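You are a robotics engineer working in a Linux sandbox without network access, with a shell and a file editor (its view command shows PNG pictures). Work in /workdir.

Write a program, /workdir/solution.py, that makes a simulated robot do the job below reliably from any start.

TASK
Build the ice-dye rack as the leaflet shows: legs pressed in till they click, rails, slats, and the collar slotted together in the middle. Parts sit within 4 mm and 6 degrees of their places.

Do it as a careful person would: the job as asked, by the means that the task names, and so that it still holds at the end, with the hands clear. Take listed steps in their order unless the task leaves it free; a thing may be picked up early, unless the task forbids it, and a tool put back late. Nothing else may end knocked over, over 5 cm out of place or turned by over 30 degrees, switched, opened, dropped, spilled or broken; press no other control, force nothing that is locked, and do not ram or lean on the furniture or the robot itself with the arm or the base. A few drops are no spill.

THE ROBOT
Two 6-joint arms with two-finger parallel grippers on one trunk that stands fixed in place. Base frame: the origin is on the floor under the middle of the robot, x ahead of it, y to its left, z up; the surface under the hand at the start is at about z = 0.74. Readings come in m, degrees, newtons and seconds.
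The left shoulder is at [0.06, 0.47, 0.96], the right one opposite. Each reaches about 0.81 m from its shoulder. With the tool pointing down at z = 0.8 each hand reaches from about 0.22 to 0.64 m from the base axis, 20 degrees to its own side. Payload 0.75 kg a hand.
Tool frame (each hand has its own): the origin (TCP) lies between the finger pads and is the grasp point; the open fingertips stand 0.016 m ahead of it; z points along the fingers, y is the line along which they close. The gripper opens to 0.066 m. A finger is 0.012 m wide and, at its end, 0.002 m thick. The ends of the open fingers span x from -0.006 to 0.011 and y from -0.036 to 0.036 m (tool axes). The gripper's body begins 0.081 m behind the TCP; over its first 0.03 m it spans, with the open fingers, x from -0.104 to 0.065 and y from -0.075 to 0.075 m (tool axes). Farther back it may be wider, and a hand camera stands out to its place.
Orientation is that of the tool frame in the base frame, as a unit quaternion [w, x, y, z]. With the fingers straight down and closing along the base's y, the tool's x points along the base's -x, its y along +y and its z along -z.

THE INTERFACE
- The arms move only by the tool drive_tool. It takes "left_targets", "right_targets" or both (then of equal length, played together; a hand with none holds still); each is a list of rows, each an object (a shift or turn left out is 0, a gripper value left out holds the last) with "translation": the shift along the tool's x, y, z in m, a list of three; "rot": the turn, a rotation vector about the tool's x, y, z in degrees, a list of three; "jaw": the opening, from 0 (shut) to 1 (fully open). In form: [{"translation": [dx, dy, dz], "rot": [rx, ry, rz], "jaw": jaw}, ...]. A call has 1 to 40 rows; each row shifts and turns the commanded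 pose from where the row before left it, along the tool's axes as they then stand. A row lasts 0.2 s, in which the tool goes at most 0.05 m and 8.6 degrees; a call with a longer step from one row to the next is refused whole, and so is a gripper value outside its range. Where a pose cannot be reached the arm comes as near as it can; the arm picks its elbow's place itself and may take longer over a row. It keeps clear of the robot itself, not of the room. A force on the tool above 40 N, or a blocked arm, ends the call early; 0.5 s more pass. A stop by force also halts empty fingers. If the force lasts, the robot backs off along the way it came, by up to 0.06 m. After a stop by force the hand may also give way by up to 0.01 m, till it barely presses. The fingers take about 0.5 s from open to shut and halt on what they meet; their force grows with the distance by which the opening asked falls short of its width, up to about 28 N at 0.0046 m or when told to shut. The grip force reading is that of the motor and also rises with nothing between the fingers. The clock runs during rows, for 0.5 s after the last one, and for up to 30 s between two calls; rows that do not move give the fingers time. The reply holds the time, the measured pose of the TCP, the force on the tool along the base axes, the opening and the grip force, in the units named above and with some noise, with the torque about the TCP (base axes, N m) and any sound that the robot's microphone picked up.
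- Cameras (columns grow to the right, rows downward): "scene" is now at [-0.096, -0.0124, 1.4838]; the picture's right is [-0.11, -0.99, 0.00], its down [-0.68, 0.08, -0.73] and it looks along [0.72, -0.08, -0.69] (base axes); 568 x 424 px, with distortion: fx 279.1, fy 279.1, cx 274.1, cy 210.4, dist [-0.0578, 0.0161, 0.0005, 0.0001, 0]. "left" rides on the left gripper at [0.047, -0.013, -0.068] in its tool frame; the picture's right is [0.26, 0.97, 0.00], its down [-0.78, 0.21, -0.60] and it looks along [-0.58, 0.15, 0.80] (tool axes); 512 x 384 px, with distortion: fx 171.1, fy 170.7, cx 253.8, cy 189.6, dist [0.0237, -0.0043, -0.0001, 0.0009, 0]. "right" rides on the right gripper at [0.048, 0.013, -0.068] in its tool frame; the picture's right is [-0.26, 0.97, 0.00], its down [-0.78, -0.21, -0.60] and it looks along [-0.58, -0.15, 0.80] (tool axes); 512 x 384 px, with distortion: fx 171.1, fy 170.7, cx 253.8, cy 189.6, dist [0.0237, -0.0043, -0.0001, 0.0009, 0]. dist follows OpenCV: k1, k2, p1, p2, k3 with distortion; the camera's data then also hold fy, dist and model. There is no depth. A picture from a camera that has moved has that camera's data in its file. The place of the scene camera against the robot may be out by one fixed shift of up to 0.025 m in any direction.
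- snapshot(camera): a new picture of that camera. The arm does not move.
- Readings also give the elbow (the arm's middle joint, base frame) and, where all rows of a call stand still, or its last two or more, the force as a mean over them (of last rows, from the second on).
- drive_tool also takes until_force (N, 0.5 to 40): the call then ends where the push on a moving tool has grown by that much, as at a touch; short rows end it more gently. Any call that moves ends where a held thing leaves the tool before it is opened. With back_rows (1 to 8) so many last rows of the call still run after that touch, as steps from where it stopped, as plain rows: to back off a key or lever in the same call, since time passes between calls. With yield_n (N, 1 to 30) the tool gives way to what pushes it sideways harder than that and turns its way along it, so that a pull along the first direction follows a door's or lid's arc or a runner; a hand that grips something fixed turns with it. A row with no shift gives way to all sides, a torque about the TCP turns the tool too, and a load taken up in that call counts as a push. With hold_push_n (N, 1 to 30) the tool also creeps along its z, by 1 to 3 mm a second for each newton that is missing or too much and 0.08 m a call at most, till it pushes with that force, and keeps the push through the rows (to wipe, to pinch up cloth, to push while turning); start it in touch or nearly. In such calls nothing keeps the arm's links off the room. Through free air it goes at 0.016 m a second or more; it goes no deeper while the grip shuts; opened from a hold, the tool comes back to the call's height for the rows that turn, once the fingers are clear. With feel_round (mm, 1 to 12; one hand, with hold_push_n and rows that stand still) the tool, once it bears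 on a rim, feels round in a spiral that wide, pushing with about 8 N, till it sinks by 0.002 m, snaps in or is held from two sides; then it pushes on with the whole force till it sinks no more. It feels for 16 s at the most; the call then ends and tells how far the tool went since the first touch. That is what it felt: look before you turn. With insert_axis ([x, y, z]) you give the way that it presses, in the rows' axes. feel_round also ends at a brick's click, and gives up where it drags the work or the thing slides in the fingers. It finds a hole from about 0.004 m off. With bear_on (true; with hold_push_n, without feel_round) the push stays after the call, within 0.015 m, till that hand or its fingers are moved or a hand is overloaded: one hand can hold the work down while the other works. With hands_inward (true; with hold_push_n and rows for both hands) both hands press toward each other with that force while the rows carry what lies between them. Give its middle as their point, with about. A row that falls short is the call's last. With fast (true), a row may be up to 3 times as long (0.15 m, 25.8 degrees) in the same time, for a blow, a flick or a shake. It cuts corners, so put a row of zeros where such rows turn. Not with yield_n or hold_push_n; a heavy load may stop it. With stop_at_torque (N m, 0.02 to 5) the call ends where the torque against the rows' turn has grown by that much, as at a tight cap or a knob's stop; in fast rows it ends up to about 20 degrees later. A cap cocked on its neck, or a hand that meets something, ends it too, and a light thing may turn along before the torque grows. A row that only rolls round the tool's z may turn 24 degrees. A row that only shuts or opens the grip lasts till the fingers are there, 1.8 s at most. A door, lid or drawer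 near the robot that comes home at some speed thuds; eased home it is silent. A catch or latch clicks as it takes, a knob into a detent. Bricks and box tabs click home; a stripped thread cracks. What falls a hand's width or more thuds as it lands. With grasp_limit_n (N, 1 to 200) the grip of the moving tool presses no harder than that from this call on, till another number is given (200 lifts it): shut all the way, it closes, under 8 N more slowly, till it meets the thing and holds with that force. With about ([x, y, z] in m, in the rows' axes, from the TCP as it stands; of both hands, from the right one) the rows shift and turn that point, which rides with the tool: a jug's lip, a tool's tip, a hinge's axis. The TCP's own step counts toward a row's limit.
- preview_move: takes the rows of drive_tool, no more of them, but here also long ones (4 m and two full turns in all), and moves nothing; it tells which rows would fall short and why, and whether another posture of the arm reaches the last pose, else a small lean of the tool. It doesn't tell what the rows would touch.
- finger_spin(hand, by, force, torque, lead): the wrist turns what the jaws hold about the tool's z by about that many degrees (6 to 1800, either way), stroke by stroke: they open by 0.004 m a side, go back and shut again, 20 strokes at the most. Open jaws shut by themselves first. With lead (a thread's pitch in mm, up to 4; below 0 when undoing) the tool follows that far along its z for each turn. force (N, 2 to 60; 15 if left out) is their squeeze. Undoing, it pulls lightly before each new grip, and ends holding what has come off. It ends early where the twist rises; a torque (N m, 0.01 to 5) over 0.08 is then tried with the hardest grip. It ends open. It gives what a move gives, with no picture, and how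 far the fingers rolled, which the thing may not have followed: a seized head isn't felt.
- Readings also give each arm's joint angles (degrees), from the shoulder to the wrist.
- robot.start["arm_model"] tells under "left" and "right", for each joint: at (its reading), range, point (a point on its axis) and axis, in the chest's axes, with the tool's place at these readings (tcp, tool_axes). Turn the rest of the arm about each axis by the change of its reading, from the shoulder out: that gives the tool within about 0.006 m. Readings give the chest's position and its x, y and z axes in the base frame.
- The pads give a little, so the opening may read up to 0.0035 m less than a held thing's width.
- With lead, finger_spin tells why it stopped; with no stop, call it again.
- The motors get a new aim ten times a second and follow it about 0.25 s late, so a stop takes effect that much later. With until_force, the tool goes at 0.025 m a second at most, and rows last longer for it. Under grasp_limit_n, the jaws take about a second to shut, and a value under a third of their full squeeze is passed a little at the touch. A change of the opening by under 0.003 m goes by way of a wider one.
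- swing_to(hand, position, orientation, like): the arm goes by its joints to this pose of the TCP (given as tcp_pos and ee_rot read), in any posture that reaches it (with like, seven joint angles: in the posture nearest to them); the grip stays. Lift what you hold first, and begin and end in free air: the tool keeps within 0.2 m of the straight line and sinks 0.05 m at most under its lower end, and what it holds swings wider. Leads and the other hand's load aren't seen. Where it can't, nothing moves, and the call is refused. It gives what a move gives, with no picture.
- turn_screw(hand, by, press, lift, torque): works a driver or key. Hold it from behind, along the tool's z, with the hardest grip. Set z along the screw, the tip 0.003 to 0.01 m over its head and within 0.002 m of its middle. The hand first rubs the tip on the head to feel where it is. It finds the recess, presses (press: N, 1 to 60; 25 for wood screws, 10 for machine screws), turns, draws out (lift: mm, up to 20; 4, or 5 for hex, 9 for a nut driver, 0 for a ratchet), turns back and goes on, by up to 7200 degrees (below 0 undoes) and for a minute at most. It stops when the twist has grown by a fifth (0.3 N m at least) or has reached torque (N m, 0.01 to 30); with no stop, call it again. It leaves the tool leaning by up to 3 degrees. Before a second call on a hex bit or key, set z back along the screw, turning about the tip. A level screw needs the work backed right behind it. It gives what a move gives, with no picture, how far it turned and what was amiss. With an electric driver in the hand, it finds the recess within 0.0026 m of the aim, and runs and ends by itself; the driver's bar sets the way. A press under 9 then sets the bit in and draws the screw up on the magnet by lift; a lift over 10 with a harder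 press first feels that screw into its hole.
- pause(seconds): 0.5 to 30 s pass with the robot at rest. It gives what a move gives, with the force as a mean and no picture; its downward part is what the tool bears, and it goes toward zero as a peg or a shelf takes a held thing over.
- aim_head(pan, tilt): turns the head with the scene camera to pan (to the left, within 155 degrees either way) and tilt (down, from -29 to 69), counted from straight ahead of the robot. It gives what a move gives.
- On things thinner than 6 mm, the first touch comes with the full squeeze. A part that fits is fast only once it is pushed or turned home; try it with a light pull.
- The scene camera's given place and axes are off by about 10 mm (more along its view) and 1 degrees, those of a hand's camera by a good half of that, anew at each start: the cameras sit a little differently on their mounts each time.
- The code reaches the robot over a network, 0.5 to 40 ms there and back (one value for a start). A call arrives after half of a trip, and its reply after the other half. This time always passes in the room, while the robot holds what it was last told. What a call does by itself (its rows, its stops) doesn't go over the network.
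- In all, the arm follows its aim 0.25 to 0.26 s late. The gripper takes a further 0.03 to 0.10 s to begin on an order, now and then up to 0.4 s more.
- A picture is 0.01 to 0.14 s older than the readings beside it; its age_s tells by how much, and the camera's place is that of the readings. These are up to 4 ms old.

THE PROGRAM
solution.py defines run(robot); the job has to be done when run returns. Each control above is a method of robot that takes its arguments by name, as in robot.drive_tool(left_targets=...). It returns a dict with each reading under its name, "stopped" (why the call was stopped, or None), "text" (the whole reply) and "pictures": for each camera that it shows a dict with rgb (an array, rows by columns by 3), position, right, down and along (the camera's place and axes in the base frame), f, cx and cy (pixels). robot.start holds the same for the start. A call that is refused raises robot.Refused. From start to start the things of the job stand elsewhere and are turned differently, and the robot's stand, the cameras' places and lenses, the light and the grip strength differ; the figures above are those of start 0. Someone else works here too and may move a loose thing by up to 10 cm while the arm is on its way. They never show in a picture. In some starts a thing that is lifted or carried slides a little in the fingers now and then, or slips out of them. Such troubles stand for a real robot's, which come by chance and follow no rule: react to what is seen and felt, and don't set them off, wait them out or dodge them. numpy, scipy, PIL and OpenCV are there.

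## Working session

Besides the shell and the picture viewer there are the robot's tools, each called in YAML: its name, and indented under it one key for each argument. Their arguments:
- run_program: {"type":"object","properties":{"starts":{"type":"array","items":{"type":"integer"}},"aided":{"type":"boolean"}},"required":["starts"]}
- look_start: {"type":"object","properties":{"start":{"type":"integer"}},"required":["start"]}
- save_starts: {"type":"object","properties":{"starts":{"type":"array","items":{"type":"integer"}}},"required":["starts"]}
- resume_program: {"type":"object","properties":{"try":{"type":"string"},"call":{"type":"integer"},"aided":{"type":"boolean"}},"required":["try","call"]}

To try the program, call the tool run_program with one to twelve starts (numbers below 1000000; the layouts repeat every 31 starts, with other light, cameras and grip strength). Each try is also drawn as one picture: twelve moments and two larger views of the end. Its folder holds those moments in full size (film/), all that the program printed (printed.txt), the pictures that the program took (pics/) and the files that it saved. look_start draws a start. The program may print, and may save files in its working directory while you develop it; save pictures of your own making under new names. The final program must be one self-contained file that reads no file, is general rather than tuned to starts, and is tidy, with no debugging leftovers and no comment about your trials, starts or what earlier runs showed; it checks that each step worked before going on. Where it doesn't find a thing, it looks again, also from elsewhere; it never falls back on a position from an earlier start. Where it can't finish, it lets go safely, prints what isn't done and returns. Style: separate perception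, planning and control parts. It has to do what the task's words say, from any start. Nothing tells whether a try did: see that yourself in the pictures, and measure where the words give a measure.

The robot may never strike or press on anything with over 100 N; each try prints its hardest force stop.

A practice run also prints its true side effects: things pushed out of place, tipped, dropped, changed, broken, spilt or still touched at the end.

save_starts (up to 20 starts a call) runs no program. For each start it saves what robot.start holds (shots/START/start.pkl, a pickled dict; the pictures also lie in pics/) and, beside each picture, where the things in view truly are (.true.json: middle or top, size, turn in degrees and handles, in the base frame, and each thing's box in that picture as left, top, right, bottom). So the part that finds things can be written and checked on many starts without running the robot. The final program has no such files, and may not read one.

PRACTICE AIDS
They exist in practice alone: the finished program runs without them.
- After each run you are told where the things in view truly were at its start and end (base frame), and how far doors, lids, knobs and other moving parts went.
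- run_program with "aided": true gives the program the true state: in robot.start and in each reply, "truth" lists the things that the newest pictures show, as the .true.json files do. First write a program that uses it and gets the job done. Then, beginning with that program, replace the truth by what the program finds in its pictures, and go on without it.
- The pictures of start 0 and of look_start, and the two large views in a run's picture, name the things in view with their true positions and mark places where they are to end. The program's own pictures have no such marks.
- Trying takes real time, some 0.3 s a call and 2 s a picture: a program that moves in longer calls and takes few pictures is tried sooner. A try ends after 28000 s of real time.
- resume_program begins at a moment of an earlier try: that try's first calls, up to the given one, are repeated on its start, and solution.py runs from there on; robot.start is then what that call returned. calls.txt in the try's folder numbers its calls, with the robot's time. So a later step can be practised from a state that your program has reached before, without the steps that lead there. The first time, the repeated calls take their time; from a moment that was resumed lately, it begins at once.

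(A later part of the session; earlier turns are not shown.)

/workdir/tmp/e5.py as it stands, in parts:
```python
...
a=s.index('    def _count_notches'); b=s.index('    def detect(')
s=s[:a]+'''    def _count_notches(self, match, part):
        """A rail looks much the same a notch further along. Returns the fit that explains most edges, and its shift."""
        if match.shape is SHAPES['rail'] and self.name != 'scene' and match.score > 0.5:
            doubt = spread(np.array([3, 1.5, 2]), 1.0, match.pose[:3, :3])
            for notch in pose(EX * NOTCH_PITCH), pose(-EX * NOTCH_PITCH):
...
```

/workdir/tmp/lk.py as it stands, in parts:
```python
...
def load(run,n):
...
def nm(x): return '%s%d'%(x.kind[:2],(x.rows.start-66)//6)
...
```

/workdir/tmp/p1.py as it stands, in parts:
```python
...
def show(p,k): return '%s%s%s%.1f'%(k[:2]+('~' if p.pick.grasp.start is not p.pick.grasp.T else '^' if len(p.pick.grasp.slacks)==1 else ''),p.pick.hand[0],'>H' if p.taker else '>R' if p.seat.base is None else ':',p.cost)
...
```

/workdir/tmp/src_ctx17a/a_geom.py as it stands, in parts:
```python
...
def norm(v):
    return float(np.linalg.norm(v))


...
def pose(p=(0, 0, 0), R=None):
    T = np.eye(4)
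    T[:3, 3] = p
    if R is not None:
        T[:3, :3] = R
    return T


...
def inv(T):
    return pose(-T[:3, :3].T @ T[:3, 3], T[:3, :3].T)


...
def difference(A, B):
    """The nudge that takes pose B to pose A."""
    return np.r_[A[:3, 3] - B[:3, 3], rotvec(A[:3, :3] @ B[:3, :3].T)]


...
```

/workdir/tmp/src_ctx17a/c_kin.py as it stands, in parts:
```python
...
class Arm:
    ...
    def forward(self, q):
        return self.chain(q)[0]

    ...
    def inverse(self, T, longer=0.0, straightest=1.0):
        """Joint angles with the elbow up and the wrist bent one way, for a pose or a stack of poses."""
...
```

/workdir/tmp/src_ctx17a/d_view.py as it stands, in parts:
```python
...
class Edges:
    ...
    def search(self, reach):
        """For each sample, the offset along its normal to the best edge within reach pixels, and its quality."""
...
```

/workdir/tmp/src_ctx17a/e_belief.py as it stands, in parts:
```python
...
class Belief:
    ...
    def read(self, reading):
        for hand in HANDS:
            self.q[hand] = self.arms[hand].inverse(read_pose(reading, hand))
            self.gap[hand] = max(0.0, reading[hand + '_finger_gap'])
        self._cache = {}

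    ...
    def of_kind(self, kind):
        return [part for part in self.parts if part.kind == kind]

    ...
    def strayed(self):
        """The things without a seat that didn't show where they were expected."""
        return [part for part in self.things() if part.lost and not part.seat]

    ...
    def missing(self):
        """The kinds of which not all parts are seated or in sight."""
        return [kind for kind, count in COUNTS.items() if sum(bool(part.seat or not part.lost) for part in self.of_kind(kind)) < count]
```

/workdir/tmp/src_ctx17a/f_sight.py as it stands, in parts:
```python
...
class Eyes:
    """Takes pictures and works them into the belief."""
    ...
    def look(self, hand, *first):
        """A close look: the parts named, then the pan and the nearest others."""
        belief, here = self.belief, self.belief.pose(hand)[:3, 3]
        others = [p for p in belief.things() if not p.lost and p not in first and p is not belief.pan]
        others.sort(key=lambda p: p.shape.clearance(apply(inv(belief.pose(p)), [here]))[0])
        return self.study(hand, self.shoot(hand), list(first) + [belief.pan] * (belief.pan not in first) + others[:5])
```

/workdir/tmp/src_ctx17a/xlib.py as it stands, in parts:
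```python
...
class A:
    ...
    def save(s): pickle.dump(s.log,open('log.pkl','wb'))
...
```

```bash
cd /workdir && cp tmp/final_050.py solution.py && cat > tmp/mt.py <<'EOF'
import sys
from PIL import Image, ImageDraw
run=sys.argv[1]; ns=sys.argv[2:]; C=3 if len(ns)>4 else 2; W,H=(426,320) if C==3 else (512,384)
o=Image.new('RGB',(W*C,H*((len(ns)+C-1)//C)))
for i,n in enumerate(ns):
    im=Image.open(f'/workdir/runs/{run}/pics/{n}.png').convert('RGB').rotate(180*('scene' not in n)).resize((W,H),Image.LANCZOS); ImageDraw.Draw(im).text((4,4),n,fill='yellow'); o.paste(im,(W*(i%C),H*(i//C)))
o.save('/workdir/tmp/a.png')
EOF
python3 tmp/mt.py 053_start1269 126_right 128_right 140_right 142_right; sed -n '106,120p' runs/053_start1269/calls.txt | tr '\n' ';'; echo; grep -v -E " look |steer|ANCHOR|bear|ACCEPT|DESC" runs/054_start1269/debug.txt | awk '$1>125' | cut -c1-175 | head -44
```

```text
106 135.8 s snapshot;107 137.2 s drive_tool;108 137.3 s snapshot;109 138.0 s drive_tool;110 138.8 s drive_tool;111 139.5 s drive_tool;112 140.2 s drive_tool;113 141.0 s drive_tool;114 141.9 s drive_tool;115 143.5 s drive_tool;116 147.8 s drive_tool;117 148.6 s swing_to;118 148.6 s snapshot;119 151.9 s drive_tool;120 151.9 s snapshot;
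 127.3   24  > move plan c0.5 le19 r[site [-1.1  0.  13.9] lean -30 open 40 c0.0] -> r[site [-1.1  0.  13.9] lean -30 open 40 c0.2] seat(leg 105 68)
 131.1   24   > take le19 r[site [-1.1  0.  13.9] lean -30 open 40 c0.0]
 140.1   24    < grip right 0 = 16.5
 140.1   24   < take = True
 141.6   24   > deliver le19 seat(leg 105 68)
 141.6   24    > lower le19 r[site [ 2.5  2.5 10.1] lean -29 open 40 c0.2] seat(leg 105 68) [ 0.  0. -0.  0. -0.  0.]
 157.6   25     SOUND 'snap'
 157.6   25    < lower = True
 157.6   25    > release le19 r[site [ 2.5  2.5 10.1] lean -29 open 40 c0.2] seat(leg 105 68)
 159.2   25     < grip right 40 = 40.6
 162.3   25    < release = 
 162.3   25  < move = True
 162.3   26  > move plan c2.4 le17 r[site [ 3.1  0.  12. ] lean 15 open 40 c0.0] -> r[site [ 3.1  0.  12. ] lean 15 open 40 c0.1] seat(leg 394 16)
 162.3   26   > take le17 r[site [ 3.1  0.  12. ] lean 15 open 40 c0.0]
 173.4   27    < grip right 0 = 16.2
 173.4   27   < take = True
 174.9   27   > deliver le17 seat(leg 394 16)
 174.9   27    > lower le17 r[site [ 0.6 -1.   9.4] lean 15 open 40 c0.1] seat(leg 394 16) [ 0.  0. -0. -0. -0.  0.]
 183.0   27    < lower = True
 183.0   27    > release le17 r[site [ 0.6 -1.   9.4] lean 15 open 40 c0.1] seat(leg 394 16)
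 184.7   27     < grip right 40 = 40.3
 187.2   27    < release = 
 187.2   27  < move = True
 187.2   27  > move plan c0.3 le17 l[site [-1.1  0.  13.9] lean -30 open 40 c0.0] -> l[site [-1.1  0.  13.9] lean -30 open 40 c0.0] seat(leg -105 68)
 190.9   27   > take le17 l[site [-1.1  0.  13.9] lean -30 open 40 c0.0]
 201.3   28    < grip left 0 = 16.5
 201.3   28   < take = True
 202.9   28   > deliver le17 seat(leg -105 68)
 202.9   28    > lower le17 l[site [-0.4  1.6 13.4] lean -30 open 40 c0.0] seat(leg -105 68) [-0. -0. -0.  0.  0.  0.]
 216.4   28     SOUND 'snap'
 216.4   28    < lower = True
 216.4   28    > release le17 l[site [-0.4  1.6 13.4] lean -30 open 40 c0.0] seat(leg -105 68)
 218.0   28     < grip left 40 = 40.3
 220.8   28    < release = 
 220.8   28  < move = True
 220.8   29  > move plan c2.2 le18 r[site [ 0.7  0.  13. ] lean -15 open 40 c0.0] -> r[site [ 0.7  0.  13. ] lean -15 open 40 c0.0] seat(leg 394 16)
 225.3   29   > take le18 r[site [ 0.7  0.  13. ] lean -15 open 40 c0.0]
 233.9   29    < grip right 0 = 16.5
 233.9   29   < take = True
 235.4   29   > deliver le18 seat(leg 394 16)
 235.4   29    > lower le18 r[site [-0.2  0.6 12.5] lean -15 open 40 c0.0] seat(leg 394 16) [-0. -0.  0.  0. -0.  0.]
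 242.6   29    < lower = True
 242.6   29    > release le18 r[site [-0.2  0.6 12.5] lean -15 open 40 c0.0] seat(leg 394 16)
 244.2   29     < grip right 40 = 40.3
```

View /workdir/tmp/a.png

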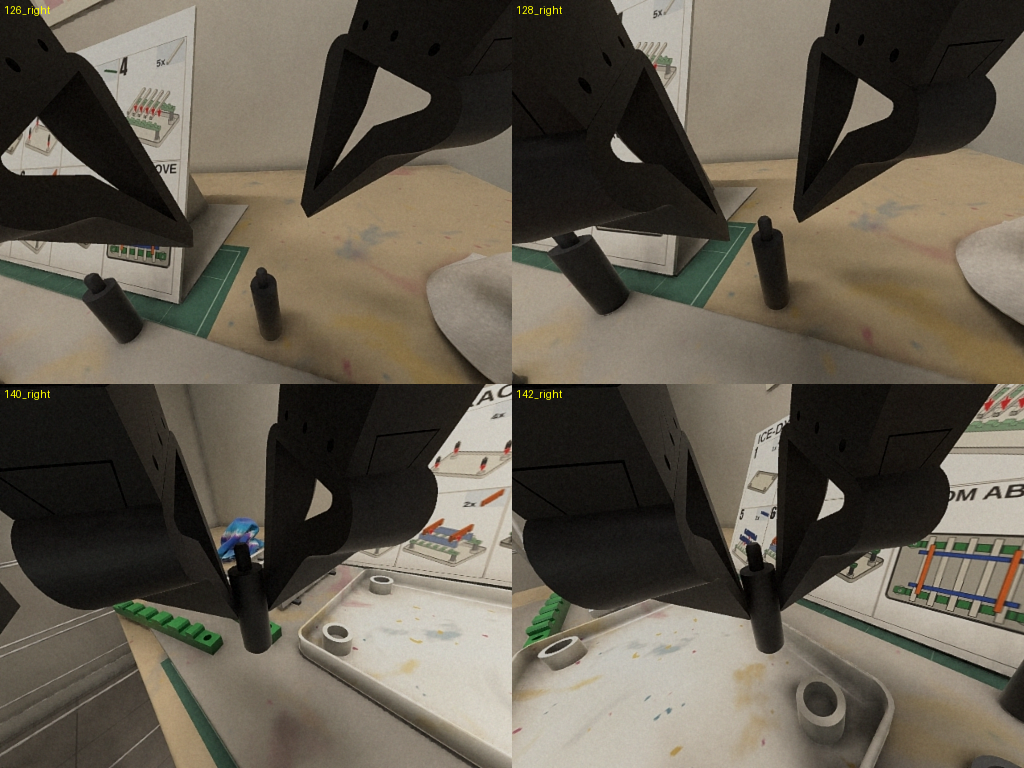

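```bash
cd /workdir && python3 tmp/mt.py 053_start1269 108_right 122_left 144_right 148_right 158_right 160_right; sed -n '89,104p;118,136p' runs/053_start1269/calls.txt | tr '\n' ';' | sed 's/drive_tool/d/g; s/snapshot/SNAP/g'; echo; grep -v -E " look |steer|ANCHOR|bear|ACCEPT|grip" runs/054_start1269/debug.txt | awk '$1>100 && $1<128 || $1>244' | cut -c1-165 | head -40
```

```text
89 109.2 s SNAP;90 111.1 s d;91 111.2 s SNAP;92 112.0 s d;93 112.7 s d;94 113.5 s d;95 114.2 s d;96 115.2 s d;97 119.5 s d;98 120.2 s d;99 121.2 s d;100 122.9 s d;101 126.1 s d;102 129.2 s d;103 129.2 s SNAP;104 132.9 s d;118 148.6 s SNAP;119 151.9 s d;120 151.9 s SNAP;121 153.0 s d;122 153.0 s SNAP;123 154.0 s d;124 154.0 s SNAP;125 155.1 s d;126 155.1 s SNAP;127 158.1 s d;128 159.4 s d;129 160.8 s d;130 162.1 s d;131 163.4 s d;132 165.2 s d;133 168.3 s d;134 168.4 s SNAP;135 172.4 s d;136 172.4 s SNAP;
 102.8   23    < release = 
 102.8   23  < move = True
 102.8   23  > drag_pan plan c1.5 pa1 r[site [-1.2 98.6 16. ] lean -15 open 24 c0.1] -> r[site [-1.2 98.6 16. ] lean -15 open 24 c0.0] seat(pan 427 24)
 102.8   23   > take pa1 r[site [-1.2 98.6 16. ] lean -15 open 24 c0.1]
 113.2   23   < take = True
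 121.0   23  > inspect pa1
 127.3   24  > move plan c0.5 le19 r[site [-1.1  0.  13.9] lean -30 open 40 c0.0] -> r[site [-1.1  0.  13.9] lean -30 open 40 c0.2] seat(leg 105 68)
 246.9   29    < release = 
 246.9   29  < move = True
 246.9   30  > move plan c0.2 le18 r[site [ 3.1  0.  12. ] lean 15 open 40 c0.1] -> r[site [ 3.1  0.  12. ] lean 15 open 40 c0.1] seat(leg -105 -68)
 246.9   30   > take le18 r[site [ 3.1  0.  12. ] lean 15 open 40 c0.1]
 258.7   30   < take = True
 260.2   30   > deliver le18 seat(leg -105 -68)
 260.2   30    > lower le18 r[site [ 2.1 -1.2 10.8] lean 16 open 40 c0.1] seat(leg -105 -68) [ 0.  0.  0. -0.  0.  0.]
 279.7   30     SOUND 'snap'
 279.7   30     DESCENDED True h -0.4 beside 0.3 ['snap']
 279.7   30    < lower = True
 279.7   30    > release le18 r[site [ 2.1 -1.2 10.8] lean 16 open 40 c0.1] seat(leg -105 -68)
 284.0   30    < release = 
 284.0   30  < move = True
 284.0   31  > move plan c2.4 le20 r[site [-1.1  0.  13.9] lean -30 open 40 c0.1] -> r[site [-1.1  0.  13.9] lean -30 open 40 c0.0] seat(leg 394 64)
 284.0   31   > take le20 r[site [-1.1  0.  13.9] lean -30 open 40 c0.1]
 296.6   31   < take = False
 296.6   31  < move = True
 296.6   32  > move plan c2.7 le20 r[site [ 4.5  0.  11.9] lean 30 open 40 c0.2] -> r[site [ 4.5  0.  11.9] lean 30 open 40 c0.1] seat(leg 394 64)
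 296.6   32   > take le20 r[site [ 4.5  0.  11.9] lean 30 open 40 c0.2]
 306.4   32   < take = False
 306.4   32  < move = True
 306.4   32  > search
 312.5   33  < search = True
 312.5   34  > move plan c2.8 le20 r[site [-2.6  0.  13.4] lean -45 open 40 c0.1] -> r[site [-2.6  0.  13.4] lean -45 open 40 c0.0] seat(leg 394 64)
 312.5   34   > take le20 r[site [-2.6  0.  13.4] lean -45 open 40 c0.1]
 322.8   34   < take = True
 324.3   34   > deliver le20 seat(leg 394 64)
 324.3   34    > lower le20 r[site [ 1.   3.9 10.8] lean -45 open 40 c0.0] seat(leg 394 64) [ 0.  0.  0. -0. -0.  0.]
 331.2   34    < lower = True
 331.2   34    > release le20 r[site [ 1.   3.9 10.8] lean -45 open 40 c0.0] seat(leg 394 64)
 335.5   34    < release = 
 335.5   34  < move = True
 335.5   34  TIME CAP
```

View /workdir/tmp/a.png

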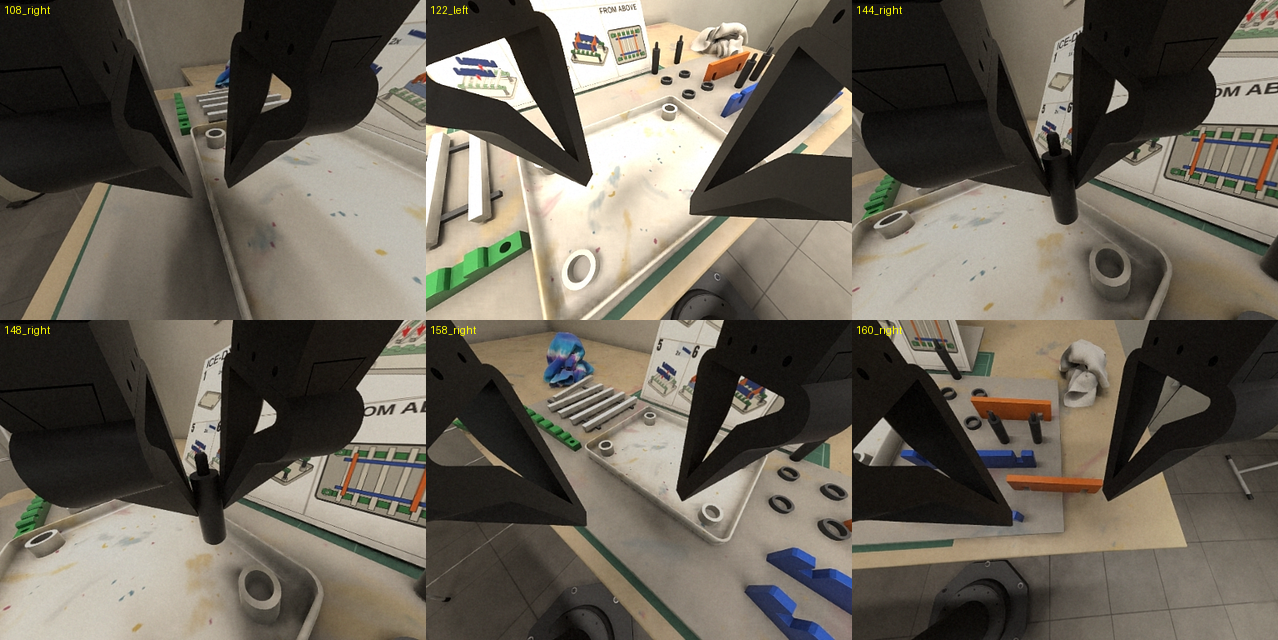

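```bash
cd /workdir && python3 tmp/mt.py 053_start1270 149_right 155_right 233_right 240_right 257_right 278_right; sed -n '/^class Eyes/,$p' src/f_sight.py; grep -n "def strayed" -B1 -A8 src/e_belief.py; grep -n "def missing" -A6 src/e_belief.py;  grep -n "def mislay" -A14 src/e_belief.py; grep -n "def things" -A4 src/e_belief.py
```

```text
class Eyes:
    """Takes pictures and works them into the belief."""

    def __init__(self, robot, belief):
        self.robot, self.belief = robot, belief

    def shoot(self, camera):
        return self.robot.snapshot(camera=camera)['pictures'][camera]

    def study(self, camera, data, parts, search=(), fallen=False):
        view = View(self.belief, camera, data)
        if camera in HANDS:
            view.align()
        view.track(parts)
        for kind in search:
            view.detect(kind, fallen)
        return view

    def sweep(self, camera, search=()):
        """Refits all that is known, and looks for parts of the kinds named."""
        return self.study(camera, self.shoot(camera), self.belief.parts, search, fallen=True)

    def look(self, hand, *first):
        """A close look: the parts named, then the pan and the nearest others."""
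        belief, here = self.belief, self.belief.pose(hand)[:3, 3]
        others = [p for p in belief.things() if not p.lost and p not in first and p is not belief.pan]
        others.sort(key=lambda p: p.shape.clearance(apply(inv(belief.pose(p)), [here]))[0])
        return self.study(hand, self.shoot(hand), list(first) + [belief.pan] * (belief.pan not in first) + others[:5])
198-
199:    def strayed(self):
200-        """The things without a seat that didn't show where they were expected."""
201-        return [part for part in self.things() if part.lost and not part.seat]
202-
203-    def held(self):
204-        return next((part for part in self.parts if part.parent in HANDS), None)
205-
206-    def is_fast(self, part):
207-        """Whether a part stays where it is: the board, a leg that has clicked, a rail that the slats lie in."""
220:    def missing(self):
221-        """The kinds of which not all parts are seated or in sight."""
222-        return [kind for kind, count in COUNTS.items() if sum(bool(part.seat or not part.lost) for part in self.of_kind(kind)) < count]
128:    def mislay(self, part):
129-        """The part isn't where it was taken to be. It has to be found afresh, first near that place."""
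130-        x, y, _ = self.pose(part)[:3, 3]
131-        self.put(part, flat_pose(x, y, BOARD_TOP, 0), spread(20, 5))
132-        part.lost, part.seat, part.sightings = True, None, 0
133-
134-    def drop_doubles(self):
135-        """Where two entries have come to mean the same part, forgets the less trusted one."""
136-        for part in sorted(self.loose(), key=lambda part: part.sightings):
137-            if any(other is not part and not other.lost and coincide(part.shape, self.pose(part), self.pose(other))
138-                   for other in self.of_kind(part.kind)):
139-                self.forget(part)
140-
141-    def attach(self, part, parent):
142-        """From now on the part rides with parent."""
195:    def things(self):
196-        """The pan and every part that may be in the way of a hand."""
197-        return [part for part in self.parts[1:] if part.local is not None and part.parent not in HANDS]
198-
199-    def strayed(self):
```

View /workdir/tmp/a.png

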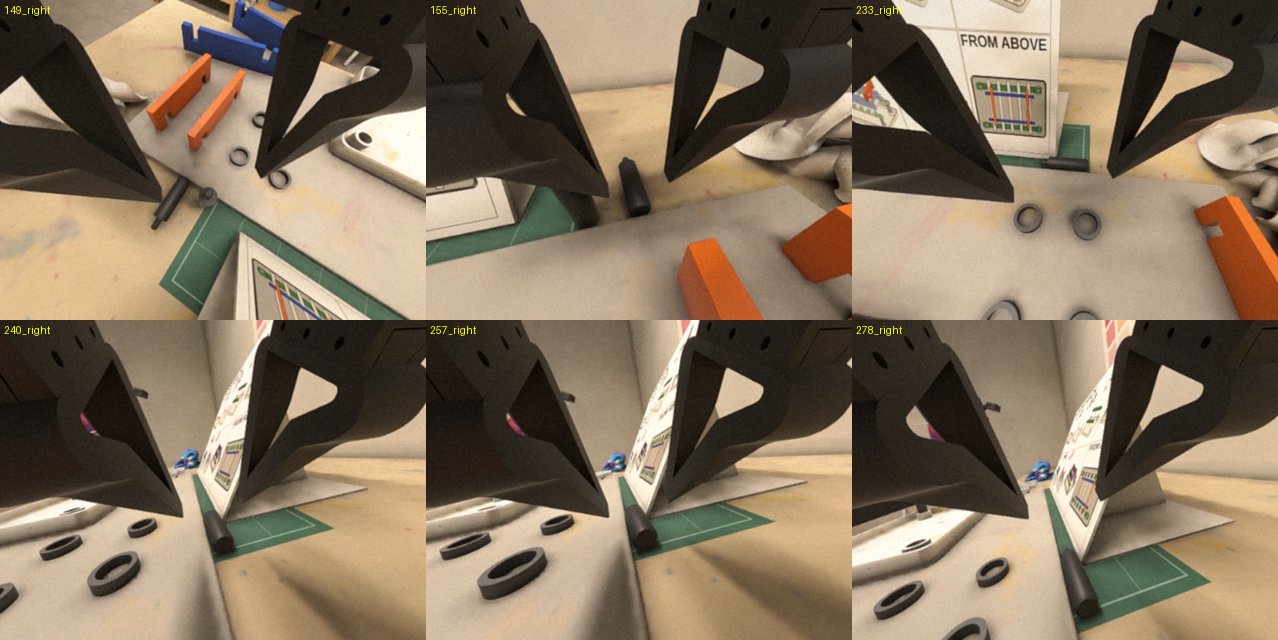

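```bash
cd /workdir && python3 - <<'EOF'
import re
for l in open('runs/054_start1270/debug.txt'):
    t=float(l.split()[0])
    if t>260: break
    if ' look ' in l:
        m=re.findall(r'le\d+:\S+(?: LOST| bad)?',l)
        if t<25 or 148<t: print(' '.join(l.split()[:5]),*m)
    elif t>140 and re.search(r'> move|< take|search',l): print(l.rstrip()[:150])
EOF
sed -n '125,142p' runs/053_start1270/calls.txt | tr '\n' ';' | sed 's/drive_tool/d/g; s/snapshot/SNAP/g'
```

```text
7.3 9 look 1 scene le17:0.86/1.0 le18:0.81/1.0 le19:0.75/1.0 le20:0.71/1.0
17.0 12 look 2 left
17.0 14 look 3 right le17:0.80/1.0
24.2 17 look 4 left
24.2 19 look 5 right le18:0.87/1.0 le19:0.87/1.0 le20:0.90/1.0
148.7 30 look 24 right le19:0.67/0.7
 148.7   30  > move plan c0.0 le17 r[site [ 2.  0. 11.] lean 0 open 40 c0.0] -> r[site [ 2.  0. 11.] lean 0 open 40 c0.0] seat(leg -105 68)
152.0 30 look 25 right le17:0.83/1.0
153.4 30 look 26 right le17:0.77/1.0
 158.2   30   < take = True
161.1 30 look 27 right le17:0.71/0.5 le19:0.88/0.8
162.4 30 look 28 right le19:0.92/0.8
174.6 31 look 29 right le17:0.83/0.8 le18:0.87/0.2 le19:0.84/0.8
 174.6   31  > move plan c5.1 le20 r[site [-11.5   0.  -25. ] lean -15 open 40 c0.7] HANDOVER -> l[site [-9.1  0.  23.9] lean 45 open 40 c0.6] seat(le
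179.5 32 look 30 right le20:0.85/1.0
180.9 32 look 31 right le20:0.77/1.0
 185.7   32   < take = True
193.5 32 look 32 right le20:0.79/0.5 le19:0.78/0.7
196.4 32 look 33 left le20:0.91/0.9 le19:0.82/0.7
197.9 32 look 34 left le20:0.78/0.8 le19:0.63/0.7
 202.4   32     < take = True
210.5 32 look 35 left le20:0.86/0.7
211.7 33 look 36 left
225.3 33 look 37 left le20:0.81/0.7
232.5 33 look 38 right le17:0.68/0.8 le19:0.87/0.8 le20:0.85/0.8
239.4 33 look 39 left le18:0.73/0.7 le19:0.85/0.7 le20:0.87/0.8
 239.4   33  > move plan c0.4 ra3 l[site [9.7 0.  8.9] lean 30 open 40 c0.0] -> l[site [9.7 0.  8.9] lean 30 open 40 c0.1] seat(rail 0 -68)
242.5 34 look 40 left le18:0.91/0.2
245.0 34 look 41 left
 249.8   34   < take = True
258.7 34 look 42 left le17:0.80/0.8
260.0 34 look 43 left le19:0.71/0.2 bad le17:0.84/0.8
125 150.5 s SNAP;126 158.0 s d;127 158.0 s SNAP;128 164.7 s d;129 165.4 s swing_to;130 165.4 s SNAP;131 166.8 s d;132 166.8 s SNAP;133 167.6 s d;134 168.3 s d;135 169.0 s d;136 169.7 s d;137 170.4 s d;138 171.3 s d;139 172.8 s d;140 177.9 s d;141 179.0 s d;142 179.1 s SNAP;
```

```bash
cd /workdir && sed -n '/    def track/,/^class Eyes/p' src/f_sight.py | head -150
```

```text
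    def track(self, parts):
        """Refits known parts. One that should show but doesn't is looked for close by, and else counts as lost."""
        belief = self.belief
        for part in parts:
            in_own_shade = part.parent == self.name and part.kind == 'slat'
            if not part.sightings or in_own_shade or not self._near(part):
                continue
            T, S = self._expect(part)
            match = Match(self, part.shape, T, S, self._blockers(part))
            if match.size < 12:
                continue
            in_plain_view = match.seen > (0.25 if part.parent in HANDS else 0.4)
            weak = part.seat and match.score < CLEAR_MARK[part.shape.colour] + 0.08
            if in_plain_view and not belief.is_fast(part) and (weak or not match.good or match.surprise > 5.5):
                moved = belief.wander(part)
                wider = Match(self, part.shape, T, S + moved, self._blockers(part))
                if wider.clear and wider.score > match.score + (-0.05 if match.surprise > 5.5 else 0.08 * match.passable):
                    belief.loosen(part, moved)
                    match = wider
            if part.seat is None:
                match, shift = self._count_notches(match, part)
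                belief.shift(part, T @ shift)
            self.matches[part] = match
            loose = part.parent is None and part.seat is None and len(RESTING[part.kind]) > 1
            if loose and self.name != 'scene' and match.seen > 0.6 and match.score < 0.82:
                other = self._other_posture(part, match)
                if other:
                    self._adopt(part, other)
                    continue
            close = self.name != 'scene' and norm(T[:3, 3] - self.camera[:3, 3]) < 0.2 + part.shape.radius
            if match.good or (match.passable and close and not part.lost):
                self._accept(part, match)
                part.lost = False
                part.sightings += int(match.seen > 0.4)
            elif match.seen > 0.45 and belief.can_vanish(part) and (close or match.score < 0.3):
                part.lost = True
        belief.drop_doubles()

    def _count_notches(self, match, part):
        """A rail looks much the same a notch further along. Returns the fit that explains most edges, and its shift."""
        if match.shape is SHAPES['rail'] and self.name != 'scene' and match.score > 0.5:
            doubt = spread(np.array([3, 1.5, 2]), 1.0, match.pose[:3, :3])
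            for notch in pose(EX * NOTCH_PITCH), pose(-EX * NOTCH_PITCH):
                other = Match(self, match.shape, match.pose @ notch, doubt, self._blockers(part))
                if other.good and other.support > match.support + 10:
                    other, further = self._count_notches(other, part)
                    return other, notch @ further
        return match, np.eye(4)

    def detect(self, kind, fallen):
        """Looks for the lost parts of a kind anywhere in the picture. One that may have fallen may lean, or lie on the rack."""
        belief, tried = self.belief, []
        while lost := [part for part in belief.of_kind(kind) if part.lost]:
            astray = fallen and kind in BARS and kind in belief.missing()
            supports = [BOARD_TOP] + (self._rack_tops()[-1:] if astray else [])
            finds = [self._find(kind, support, astray and self.name != 'scene', tried) for support in supports]
            best = max(filter(None, finds), key=lambda match: match.rank, default=None)
            if best is None:
                return
            tried.append(best.seed)
            self._adopt(min(lost, key=lambda p: 0.15 if p.local is None else norm(belief.pose(p)[:3, 3] - best.pose[:3, 3])), best)

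    def _find(self, kind, support, leaning, tried):
        """The best credible fit at the first seed that has one."""
        evidence, free = self._evidence(kind)
        for centre, yaw in self._seeds(kind, evidence, free, support, tried):
            ranges = np.linspace(0.92, 1.06, 8) if kind == 'board' else (1.0,)
            matches = [self._try(kind, T, scale=scale) for T in self._postures(kind, centre, yaw) for scale in ranges]
            matches += [self._try(kind, T, leaning=True) for T in self._leaning(kind, centre, yaw)] if leaning else []
            matches = [m for m in matches if self._credible(m, evidence * free) and self._on_table(kind, m.pose[:3, 3])]
            if matches:
                best = max(matches, key=lambda match: match.rank)
                best.seed = centre
                return best
            tried.append(centre)

    def _adopt(self, part, match):
        """Starts a part afresh from a find. Its resting height and level are known in the room, its place only from the camera."""
        if part is self.belief.pan and part.local is not None and match.pose[:3, 0] @ part.local[:3, 0] < 0:
            match.start, match.pose = (T @ flat_pose(0, 0, 0, math.pi) for T in (match.start, match.pose))
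        upright_leg = part.kind == 'leg' and match.start[2, 2] > 0.9
        self.belief.put(part, match.start, match.doubt + spread(np.array([150, 150, 0]), EZ * 20 * (not upright_leg)))
        if part.kind in BARS:
            lengthwise = np.r_[match.pose[:3, 0], 0, 0, 0] / (12 * MM)
            self._fuse(part, match.pose, np.outer(lengthwise, lengthwise), np.zeros(6), np.zeros((6, 6)))
        self._accept(part, match)
        part.lost, part.sightings, part.seat, self.matches[part] = False, 1, None, match

    def _other_posture(self, part, tracked):
        """A fresh fit of the part, resting on any side, if that is clearly better than the tracked fit."""
        T = self.belief.pose(part)
        long_axis = T[:3, 0] if part.kind != 'leg' else T[:3, 2] if abs(T[2, 2]) < 0.7 else T[:3, 3] - self.camera[:3, 3]
        postures = self._postures(part.kind, T[:3, 3], math.atan2(long_axis[1], long_axis[0]))
        matches = [self._try(part.kind, other, part) for other in postures]
        best = max((m for m in matches if m.clear and m.seen > 0.6 and self._rests(m)), key=lambda m: m.rank, default=None)
        if best and best.rank > self._rank(tracked) + 0.04:
            return best

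    def _rests(self, match):
        """Whether a fit has a part borne at both halves and not sunk, as far as the camera's own doubt lets one tell."""
        belief, board, J = self.belief, self.belief.board, self._located()[1]
        if self.name == 'scene' or match.shape is board.shape:
            return True
        on_board = not board.lost and (np.abs(apply(inv(belief.pose(board)), match.pose[:3, 3])) < board.shape.half - 0.01)[:2].all()
        points, slack = apply(match.pose, match.shape.wire), 5 * MM + 2 * math.sqrt(J[2] @ belief.P @ J[2])
        heights = points[:, 2] - (BOARD_TOP if on_board else TABLE)
        gaps = [heights - 0.015] + [p.shape.clearance(apply(inv(belief.pose(p)), points)) for p in belief.things() if not p.lost]
        borne = match.shape.wire[np.min(gaps, 0) < slack, 0]
        return heights.min() > -slack and (borne < 0).any() and (borne > 0).any()

    def _rank(self, match):
        """A fit's score, with favour for upright postures where the picture is coarse or shows the part edge-on."""
        eye = inv(match.pose)[:3, :] @ self.camera[:, 3]
        coarse, edge_on = norm(eye) / self.picture.focal[0] / MM, ramp(abs(unit(eye)[1]), 0.35, 0.15)
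        favour = (0.02 + 0.04 * coarse) * (match.pose[2, 2] > 0.75 or match.shape is SHAPES['slat']) - (0.03 + 0.25 * edge_on) * (match.pose[2, 2] < -0.75)
        return match.score + favour + 0.1 * math.log(min(match.size + 1, 60 if match.shape is not SHAPES['slat'] else 250))

    def _try(self, kind, T, part=None, scale=1.0, leaning=False):
        """Fits a kind of part that may rest at about T, beginning at scale times its distance from the camera."""
        heading, sight = rot(EZ * yaw_of(T)), T[:3, 3] - self.camera[:3, 3]
        if kind in ('board', 'pan'):
            doubt = spread(np.array([10, 10, 0.3]), np.array([0.03, 0.03, 2.5]))
        elif kind == 'leg' and T[2, 2] > 0.9:
            doubt = spread(np.array([7, 7, 5]), np.array([0.7, 0.7, 0.1]))
        elif kind == 'leg':
            doubt = spread(np.array([4, 7, 8]), np.array([12, 5, 0.1]), T[:3, :3])
        elif leaning:
            from_foot = lever(T[:3, 0] * SHAPES[kind].half[0] * np.sign(T[2, 0]))
            doubt = from_foot @ spread(np.array([16, 8, 5]), np.array([7, 6, 4]), heading) @ from_foot.T
        else:
            doubt = spread(np.array([10, 7, 5]), np.array([4, 2.5, 4]), heading)
        J = lever(sight) @ self._located()[1]
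        match = Match(self, SHAPES[kind], shifted(T, sight * (scale - 1)), doubt + J @ self.belief.P @ J.T, self._blockers(part))
        match, shift = self._count_notches(match, part)
        match.start, match.doubt, match.rank = T @ shift, doubt, self._rank(match) - 0.03 * leaning
        return match

    def _credible(self, match, evidence):
        """Whether a new find is clear, has the right colour inside, and leaves room for what is known already.

        From the head, a part on the rack is hard to tell from one under it. A slat hardly shows against the pan,
        and any pale stripe would pass for one if it needed neither an end nor a support.
        """
        score, balance = np.array(FIND_MARK[match.shape.colour]) - 0.05 * min(3, self.belief.vain_searches)
        if match.good and match.shape.colour == 'white' and self._covers_rail(match, evidence):
            score, balance = 0.7, 0.5
        if not match.good or match.seen < 0.6 or match.score < score or match.balance < balance or not self._rests(match):
            return False
        edges, amid_rack = match.edges, bool(self._rack_tops()) and self._over_rack(match.pose[:3, 3])
        if amid_rack and self.name == 'scene' and not self.belief.vain_searches:
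```

```bash
cd /workdir && cat > tmp/g7.py <<'EOF'
exec(open('/workdir/tmp/lk.py').read().split("if __name__")[0])
from PIL import Image
from scipy.optimize import least_squares
d=json.load(open('/workdir/runs/053_start1270/pics/149_right.json'))
rgb=np.array(Image.open('/workdir/runs/053_start1270/pics/149_right.png').convert('RGB'))
for n in range(6,24):
    b,camera,data,parts,search,truth=load('054_start1270',n)
    if camera=='right' and norm(np.array(data['position'])-d['position'])<0.03:
        print('look',n,data['position'],d['position'],data['along'],d['along'],[nm(p) for p in parts]); break
else:
    n=9; b,camera,data,parts,search,truth=load('054_start1270',n)
arm=b.arms['right']; C=np.eye(4); C[:3,:3]=np.array([d['right'],d['down'],d['along']]).T; C[:3,3]=d['position']
b.q['right']=least_squares(lambda q:difference(arm.forward(q)@arm.mount,C)*(10,10,10,1,1,1),arm.inverse(C@inv(arm.mount))).x; b._cache={}; b.gap['right']=0.066
legs=b.of_kind('leg'); show=lambda:[(nm(p),np.round(b.pose(p)[:3,3]*1000),round(b.pose(p)[2,2],1),p.lost,p.sightings) for p in legs if p.local is not None and b.pose(p)[0,3]>0.6]
print(show())
leg=min((p for p in legs if p.local is not None),key=lambda p:norm(b.pose(p)[:2,3]-(0.633,-0.286)))
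class R:
    def snapshot(s,camera): return {'pictures':{camera:dict(data,**{k:d[k] for k in('position','right','down','along')},rgb=rgb)}}
v=Eyes(R(),b).look('right',leg)
print(' '.join('%s:%.2f/%.1f'%(nm(p),m.score,m.seen) for p,m in v.matches.items())); print(show(), b.missing(), b.strayed())
EOF
timeout 200 python3 tmp/g7.py; grep -n "def _blockers" -A8 src/f_sight.py; sed -n '/    def _credible/,/^    def _covers/p' src/f_sight.py | tail -22
```

```text
[('le19', array([ 637., -286.,  771.]), np.float64(1.0), False, 2), ('le20', array([ 655., -323.,  755.]), np.float64(-0.1), False, 1)]
le19:0.75/1.0 pa1:0.04/0.3 le20:0.89/0.5 sh8:0.92/1.0 le18:0.01/0.9 sh7:0.92/1.0
[('le20', array([ 662., -323.,  749.]), np.float64(-0.0), False, 2)] ['leg'] [<__main__.Part object at 0x7f98a3f476e0>]
183:    def _blockers(self, part):
184-        belief = self.belief
185-        return self.hands + [(p.shape, belief.pose(p)) for p in belief.parts
186-                             if p is not part and p is not belief.board and not p.lost]
187-
188-    def _near(self, part):
189-        point = apply(self.inward, self.belief.pose(part)[:3, 3])
190-        return self.name == 'scene' or (norm(point) < 0.32 + part.shape.radius and point[2] > -part.shape.radius)
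191-
        From the head, a part on the rack is hard to tell from one under it. A slat hardly shows against the pan,
        and any pale stripe would pass for one if it needed neither an end nor a support.
        """
        score, balance = np.array(FIND_MARK[match.shape.colour]) - 0.05 * min(3, self.belief.vain_searches)
        if match.good and match.shape.colour == 'white' and self._covers_rail(match, evidence):
            score, balance = 0.7, 0.5
        if not match.good or match.seen < 0.6 or match.score < score or match.balance < balance or not self._rests(match):
            return False
        edges, amid_rack = match.edges, bool(self._rack_tops()) and self._over_rack(match.pose[:3, 3])
        if amid_rack and self.name == 'scene' and not self.belief.vain_searches:
            return False
        inside = sample(evidence, (edges.uv - 1.4 * edges.normal)[edges.rim]).mean()
        if match.shape.colour == 'white':
            shows_end = match.pose[:3, 0] @ match.information[:3, :3] @ match.pose[:3, 0] > (5 * MM) ** -2
            inside = (inside + 0.2 * amid_rack) * (shows_end and match.surprise < 4.5)
        if match.shape.colour == 'dark':
            axis = apply(self.inward @ match.pose, np.linspace(-0.026, 0.016, 9)[:, None] * EZ)
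            inside = min(inside - 0.05, sample(evidence, self.picture.project(axis)).mean() + 0.05)
        return (match.shape.colour == 'plain' or inside > 0.55) and not any(
            coincide(p.shape, match.pose, self.belief.pose(p)) for p in self.belief.parts if not p.lost and p.shape is match.shape)

    def _covers_rail(self, match, evidence):
```

```bash
cd /workdir && ls src tmp | head -150 && wc -l src/*.py && cat mk.sh && cat tmp/ed.py
```

```text
src:
a_geom.py
b_shapes.py
c_kin.py
d_view.py
e_belief.py
f_sight.py
g_plan.py
h_control.py
i_skills.py
j_job.py
xlib.py
xlib2.py
y_faults.py
z_debug.py

tmp:
a.png
a1.png
a2.png
ai.py
al.py
allst.txt
b.png
ba.py
ba13.pkl
ba2.py
ba_005_start13.pkl
ba_006_start3.pkl
ba_006_start4.pkl
ba_006_start9.pkl
bodyD.pkl
c.png
c1.py
c11.txt
c12.txt
c2.py
c3.py
c4.py
c5.py
c6.py
cf.py
cov1.png
cov11.png
cov12.png
cov2.png
crop.py
d.png
d1.py
e1.py
e2.py
e3.py
e4.py
e5.py
e6.py
ed.py
edge.py
em.py
em2.py
ends.py
ends039.txt
ends042.txt
ends051.txt
ends052.txt
ev.sh
f2.py
fd.py
fe.py
final_039.py
final_041.py
final_046.py
final_047.py
final_048.py
final_049.py
final_050.py
fing.pkl
fing.py
fz.py
g1.pkl
g1.py
g2.py
g3.py
g4.py
g5.py
g6.py
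g7.py
h1.py
h1a.pkl
h1b.pkl
h2.py
h3.py
hl.py
hl2.py
j.py
j1.py
j2.py
k1.py
k2.py
lag.py
lag2.py
lag3.py
lag4.py
lk.py
ln.py
ln2.py
ln3.py
m.png
m1.py
m1.txt
m1012.png
m2.py
m2.txt
mem.py
mk1.out
mock.py
mockrun
mont.py
mont0.png
mont1.png
mont2.png
mt.py
noshut.py
o0.txt
o1
o1.txt
o2
o2.txt
o3
o4
o5
off.py
off_old.py
old
old_p1.py
p1.out
p1.py
p2.py
p3.py
p3a.out
p3b.out
p4a.out
p4b.out
p5a.out
p5b.out
pl.py
q1.py
q2.py
q3.py
q4.py
q5.py
   129 src/a_geom.py
   307 src/b_shapes.py
   127 src/c_kin.py
   231 src/d_view.py
   222 src/e_belief.py
   545 src/f_sight.py
   565 src/g_plan.py
   137 src/h_control.py
   324 src/i_skills.py
   345 src/j_job.py
    50 src/xlib.py
    31 src/xlib2.py
    17 src/y_faults.py
   120 src/z_debug.py
  3150 total
#!/bin/bash
# usage: mk.sh [extra files...]  -> solution.py
cat src/[a-w]_*.py "$@" > solution.py && python3 -c "import ast;ast.parse(open('solution.py').read())"
def sub(f,a,b):
    f='/workdir/src/'+f; s=open(f).read(); assert s.count(a)==1,(f,a[:60],s.count(a)); open(f,'w').write(s.replace(a,b))
```

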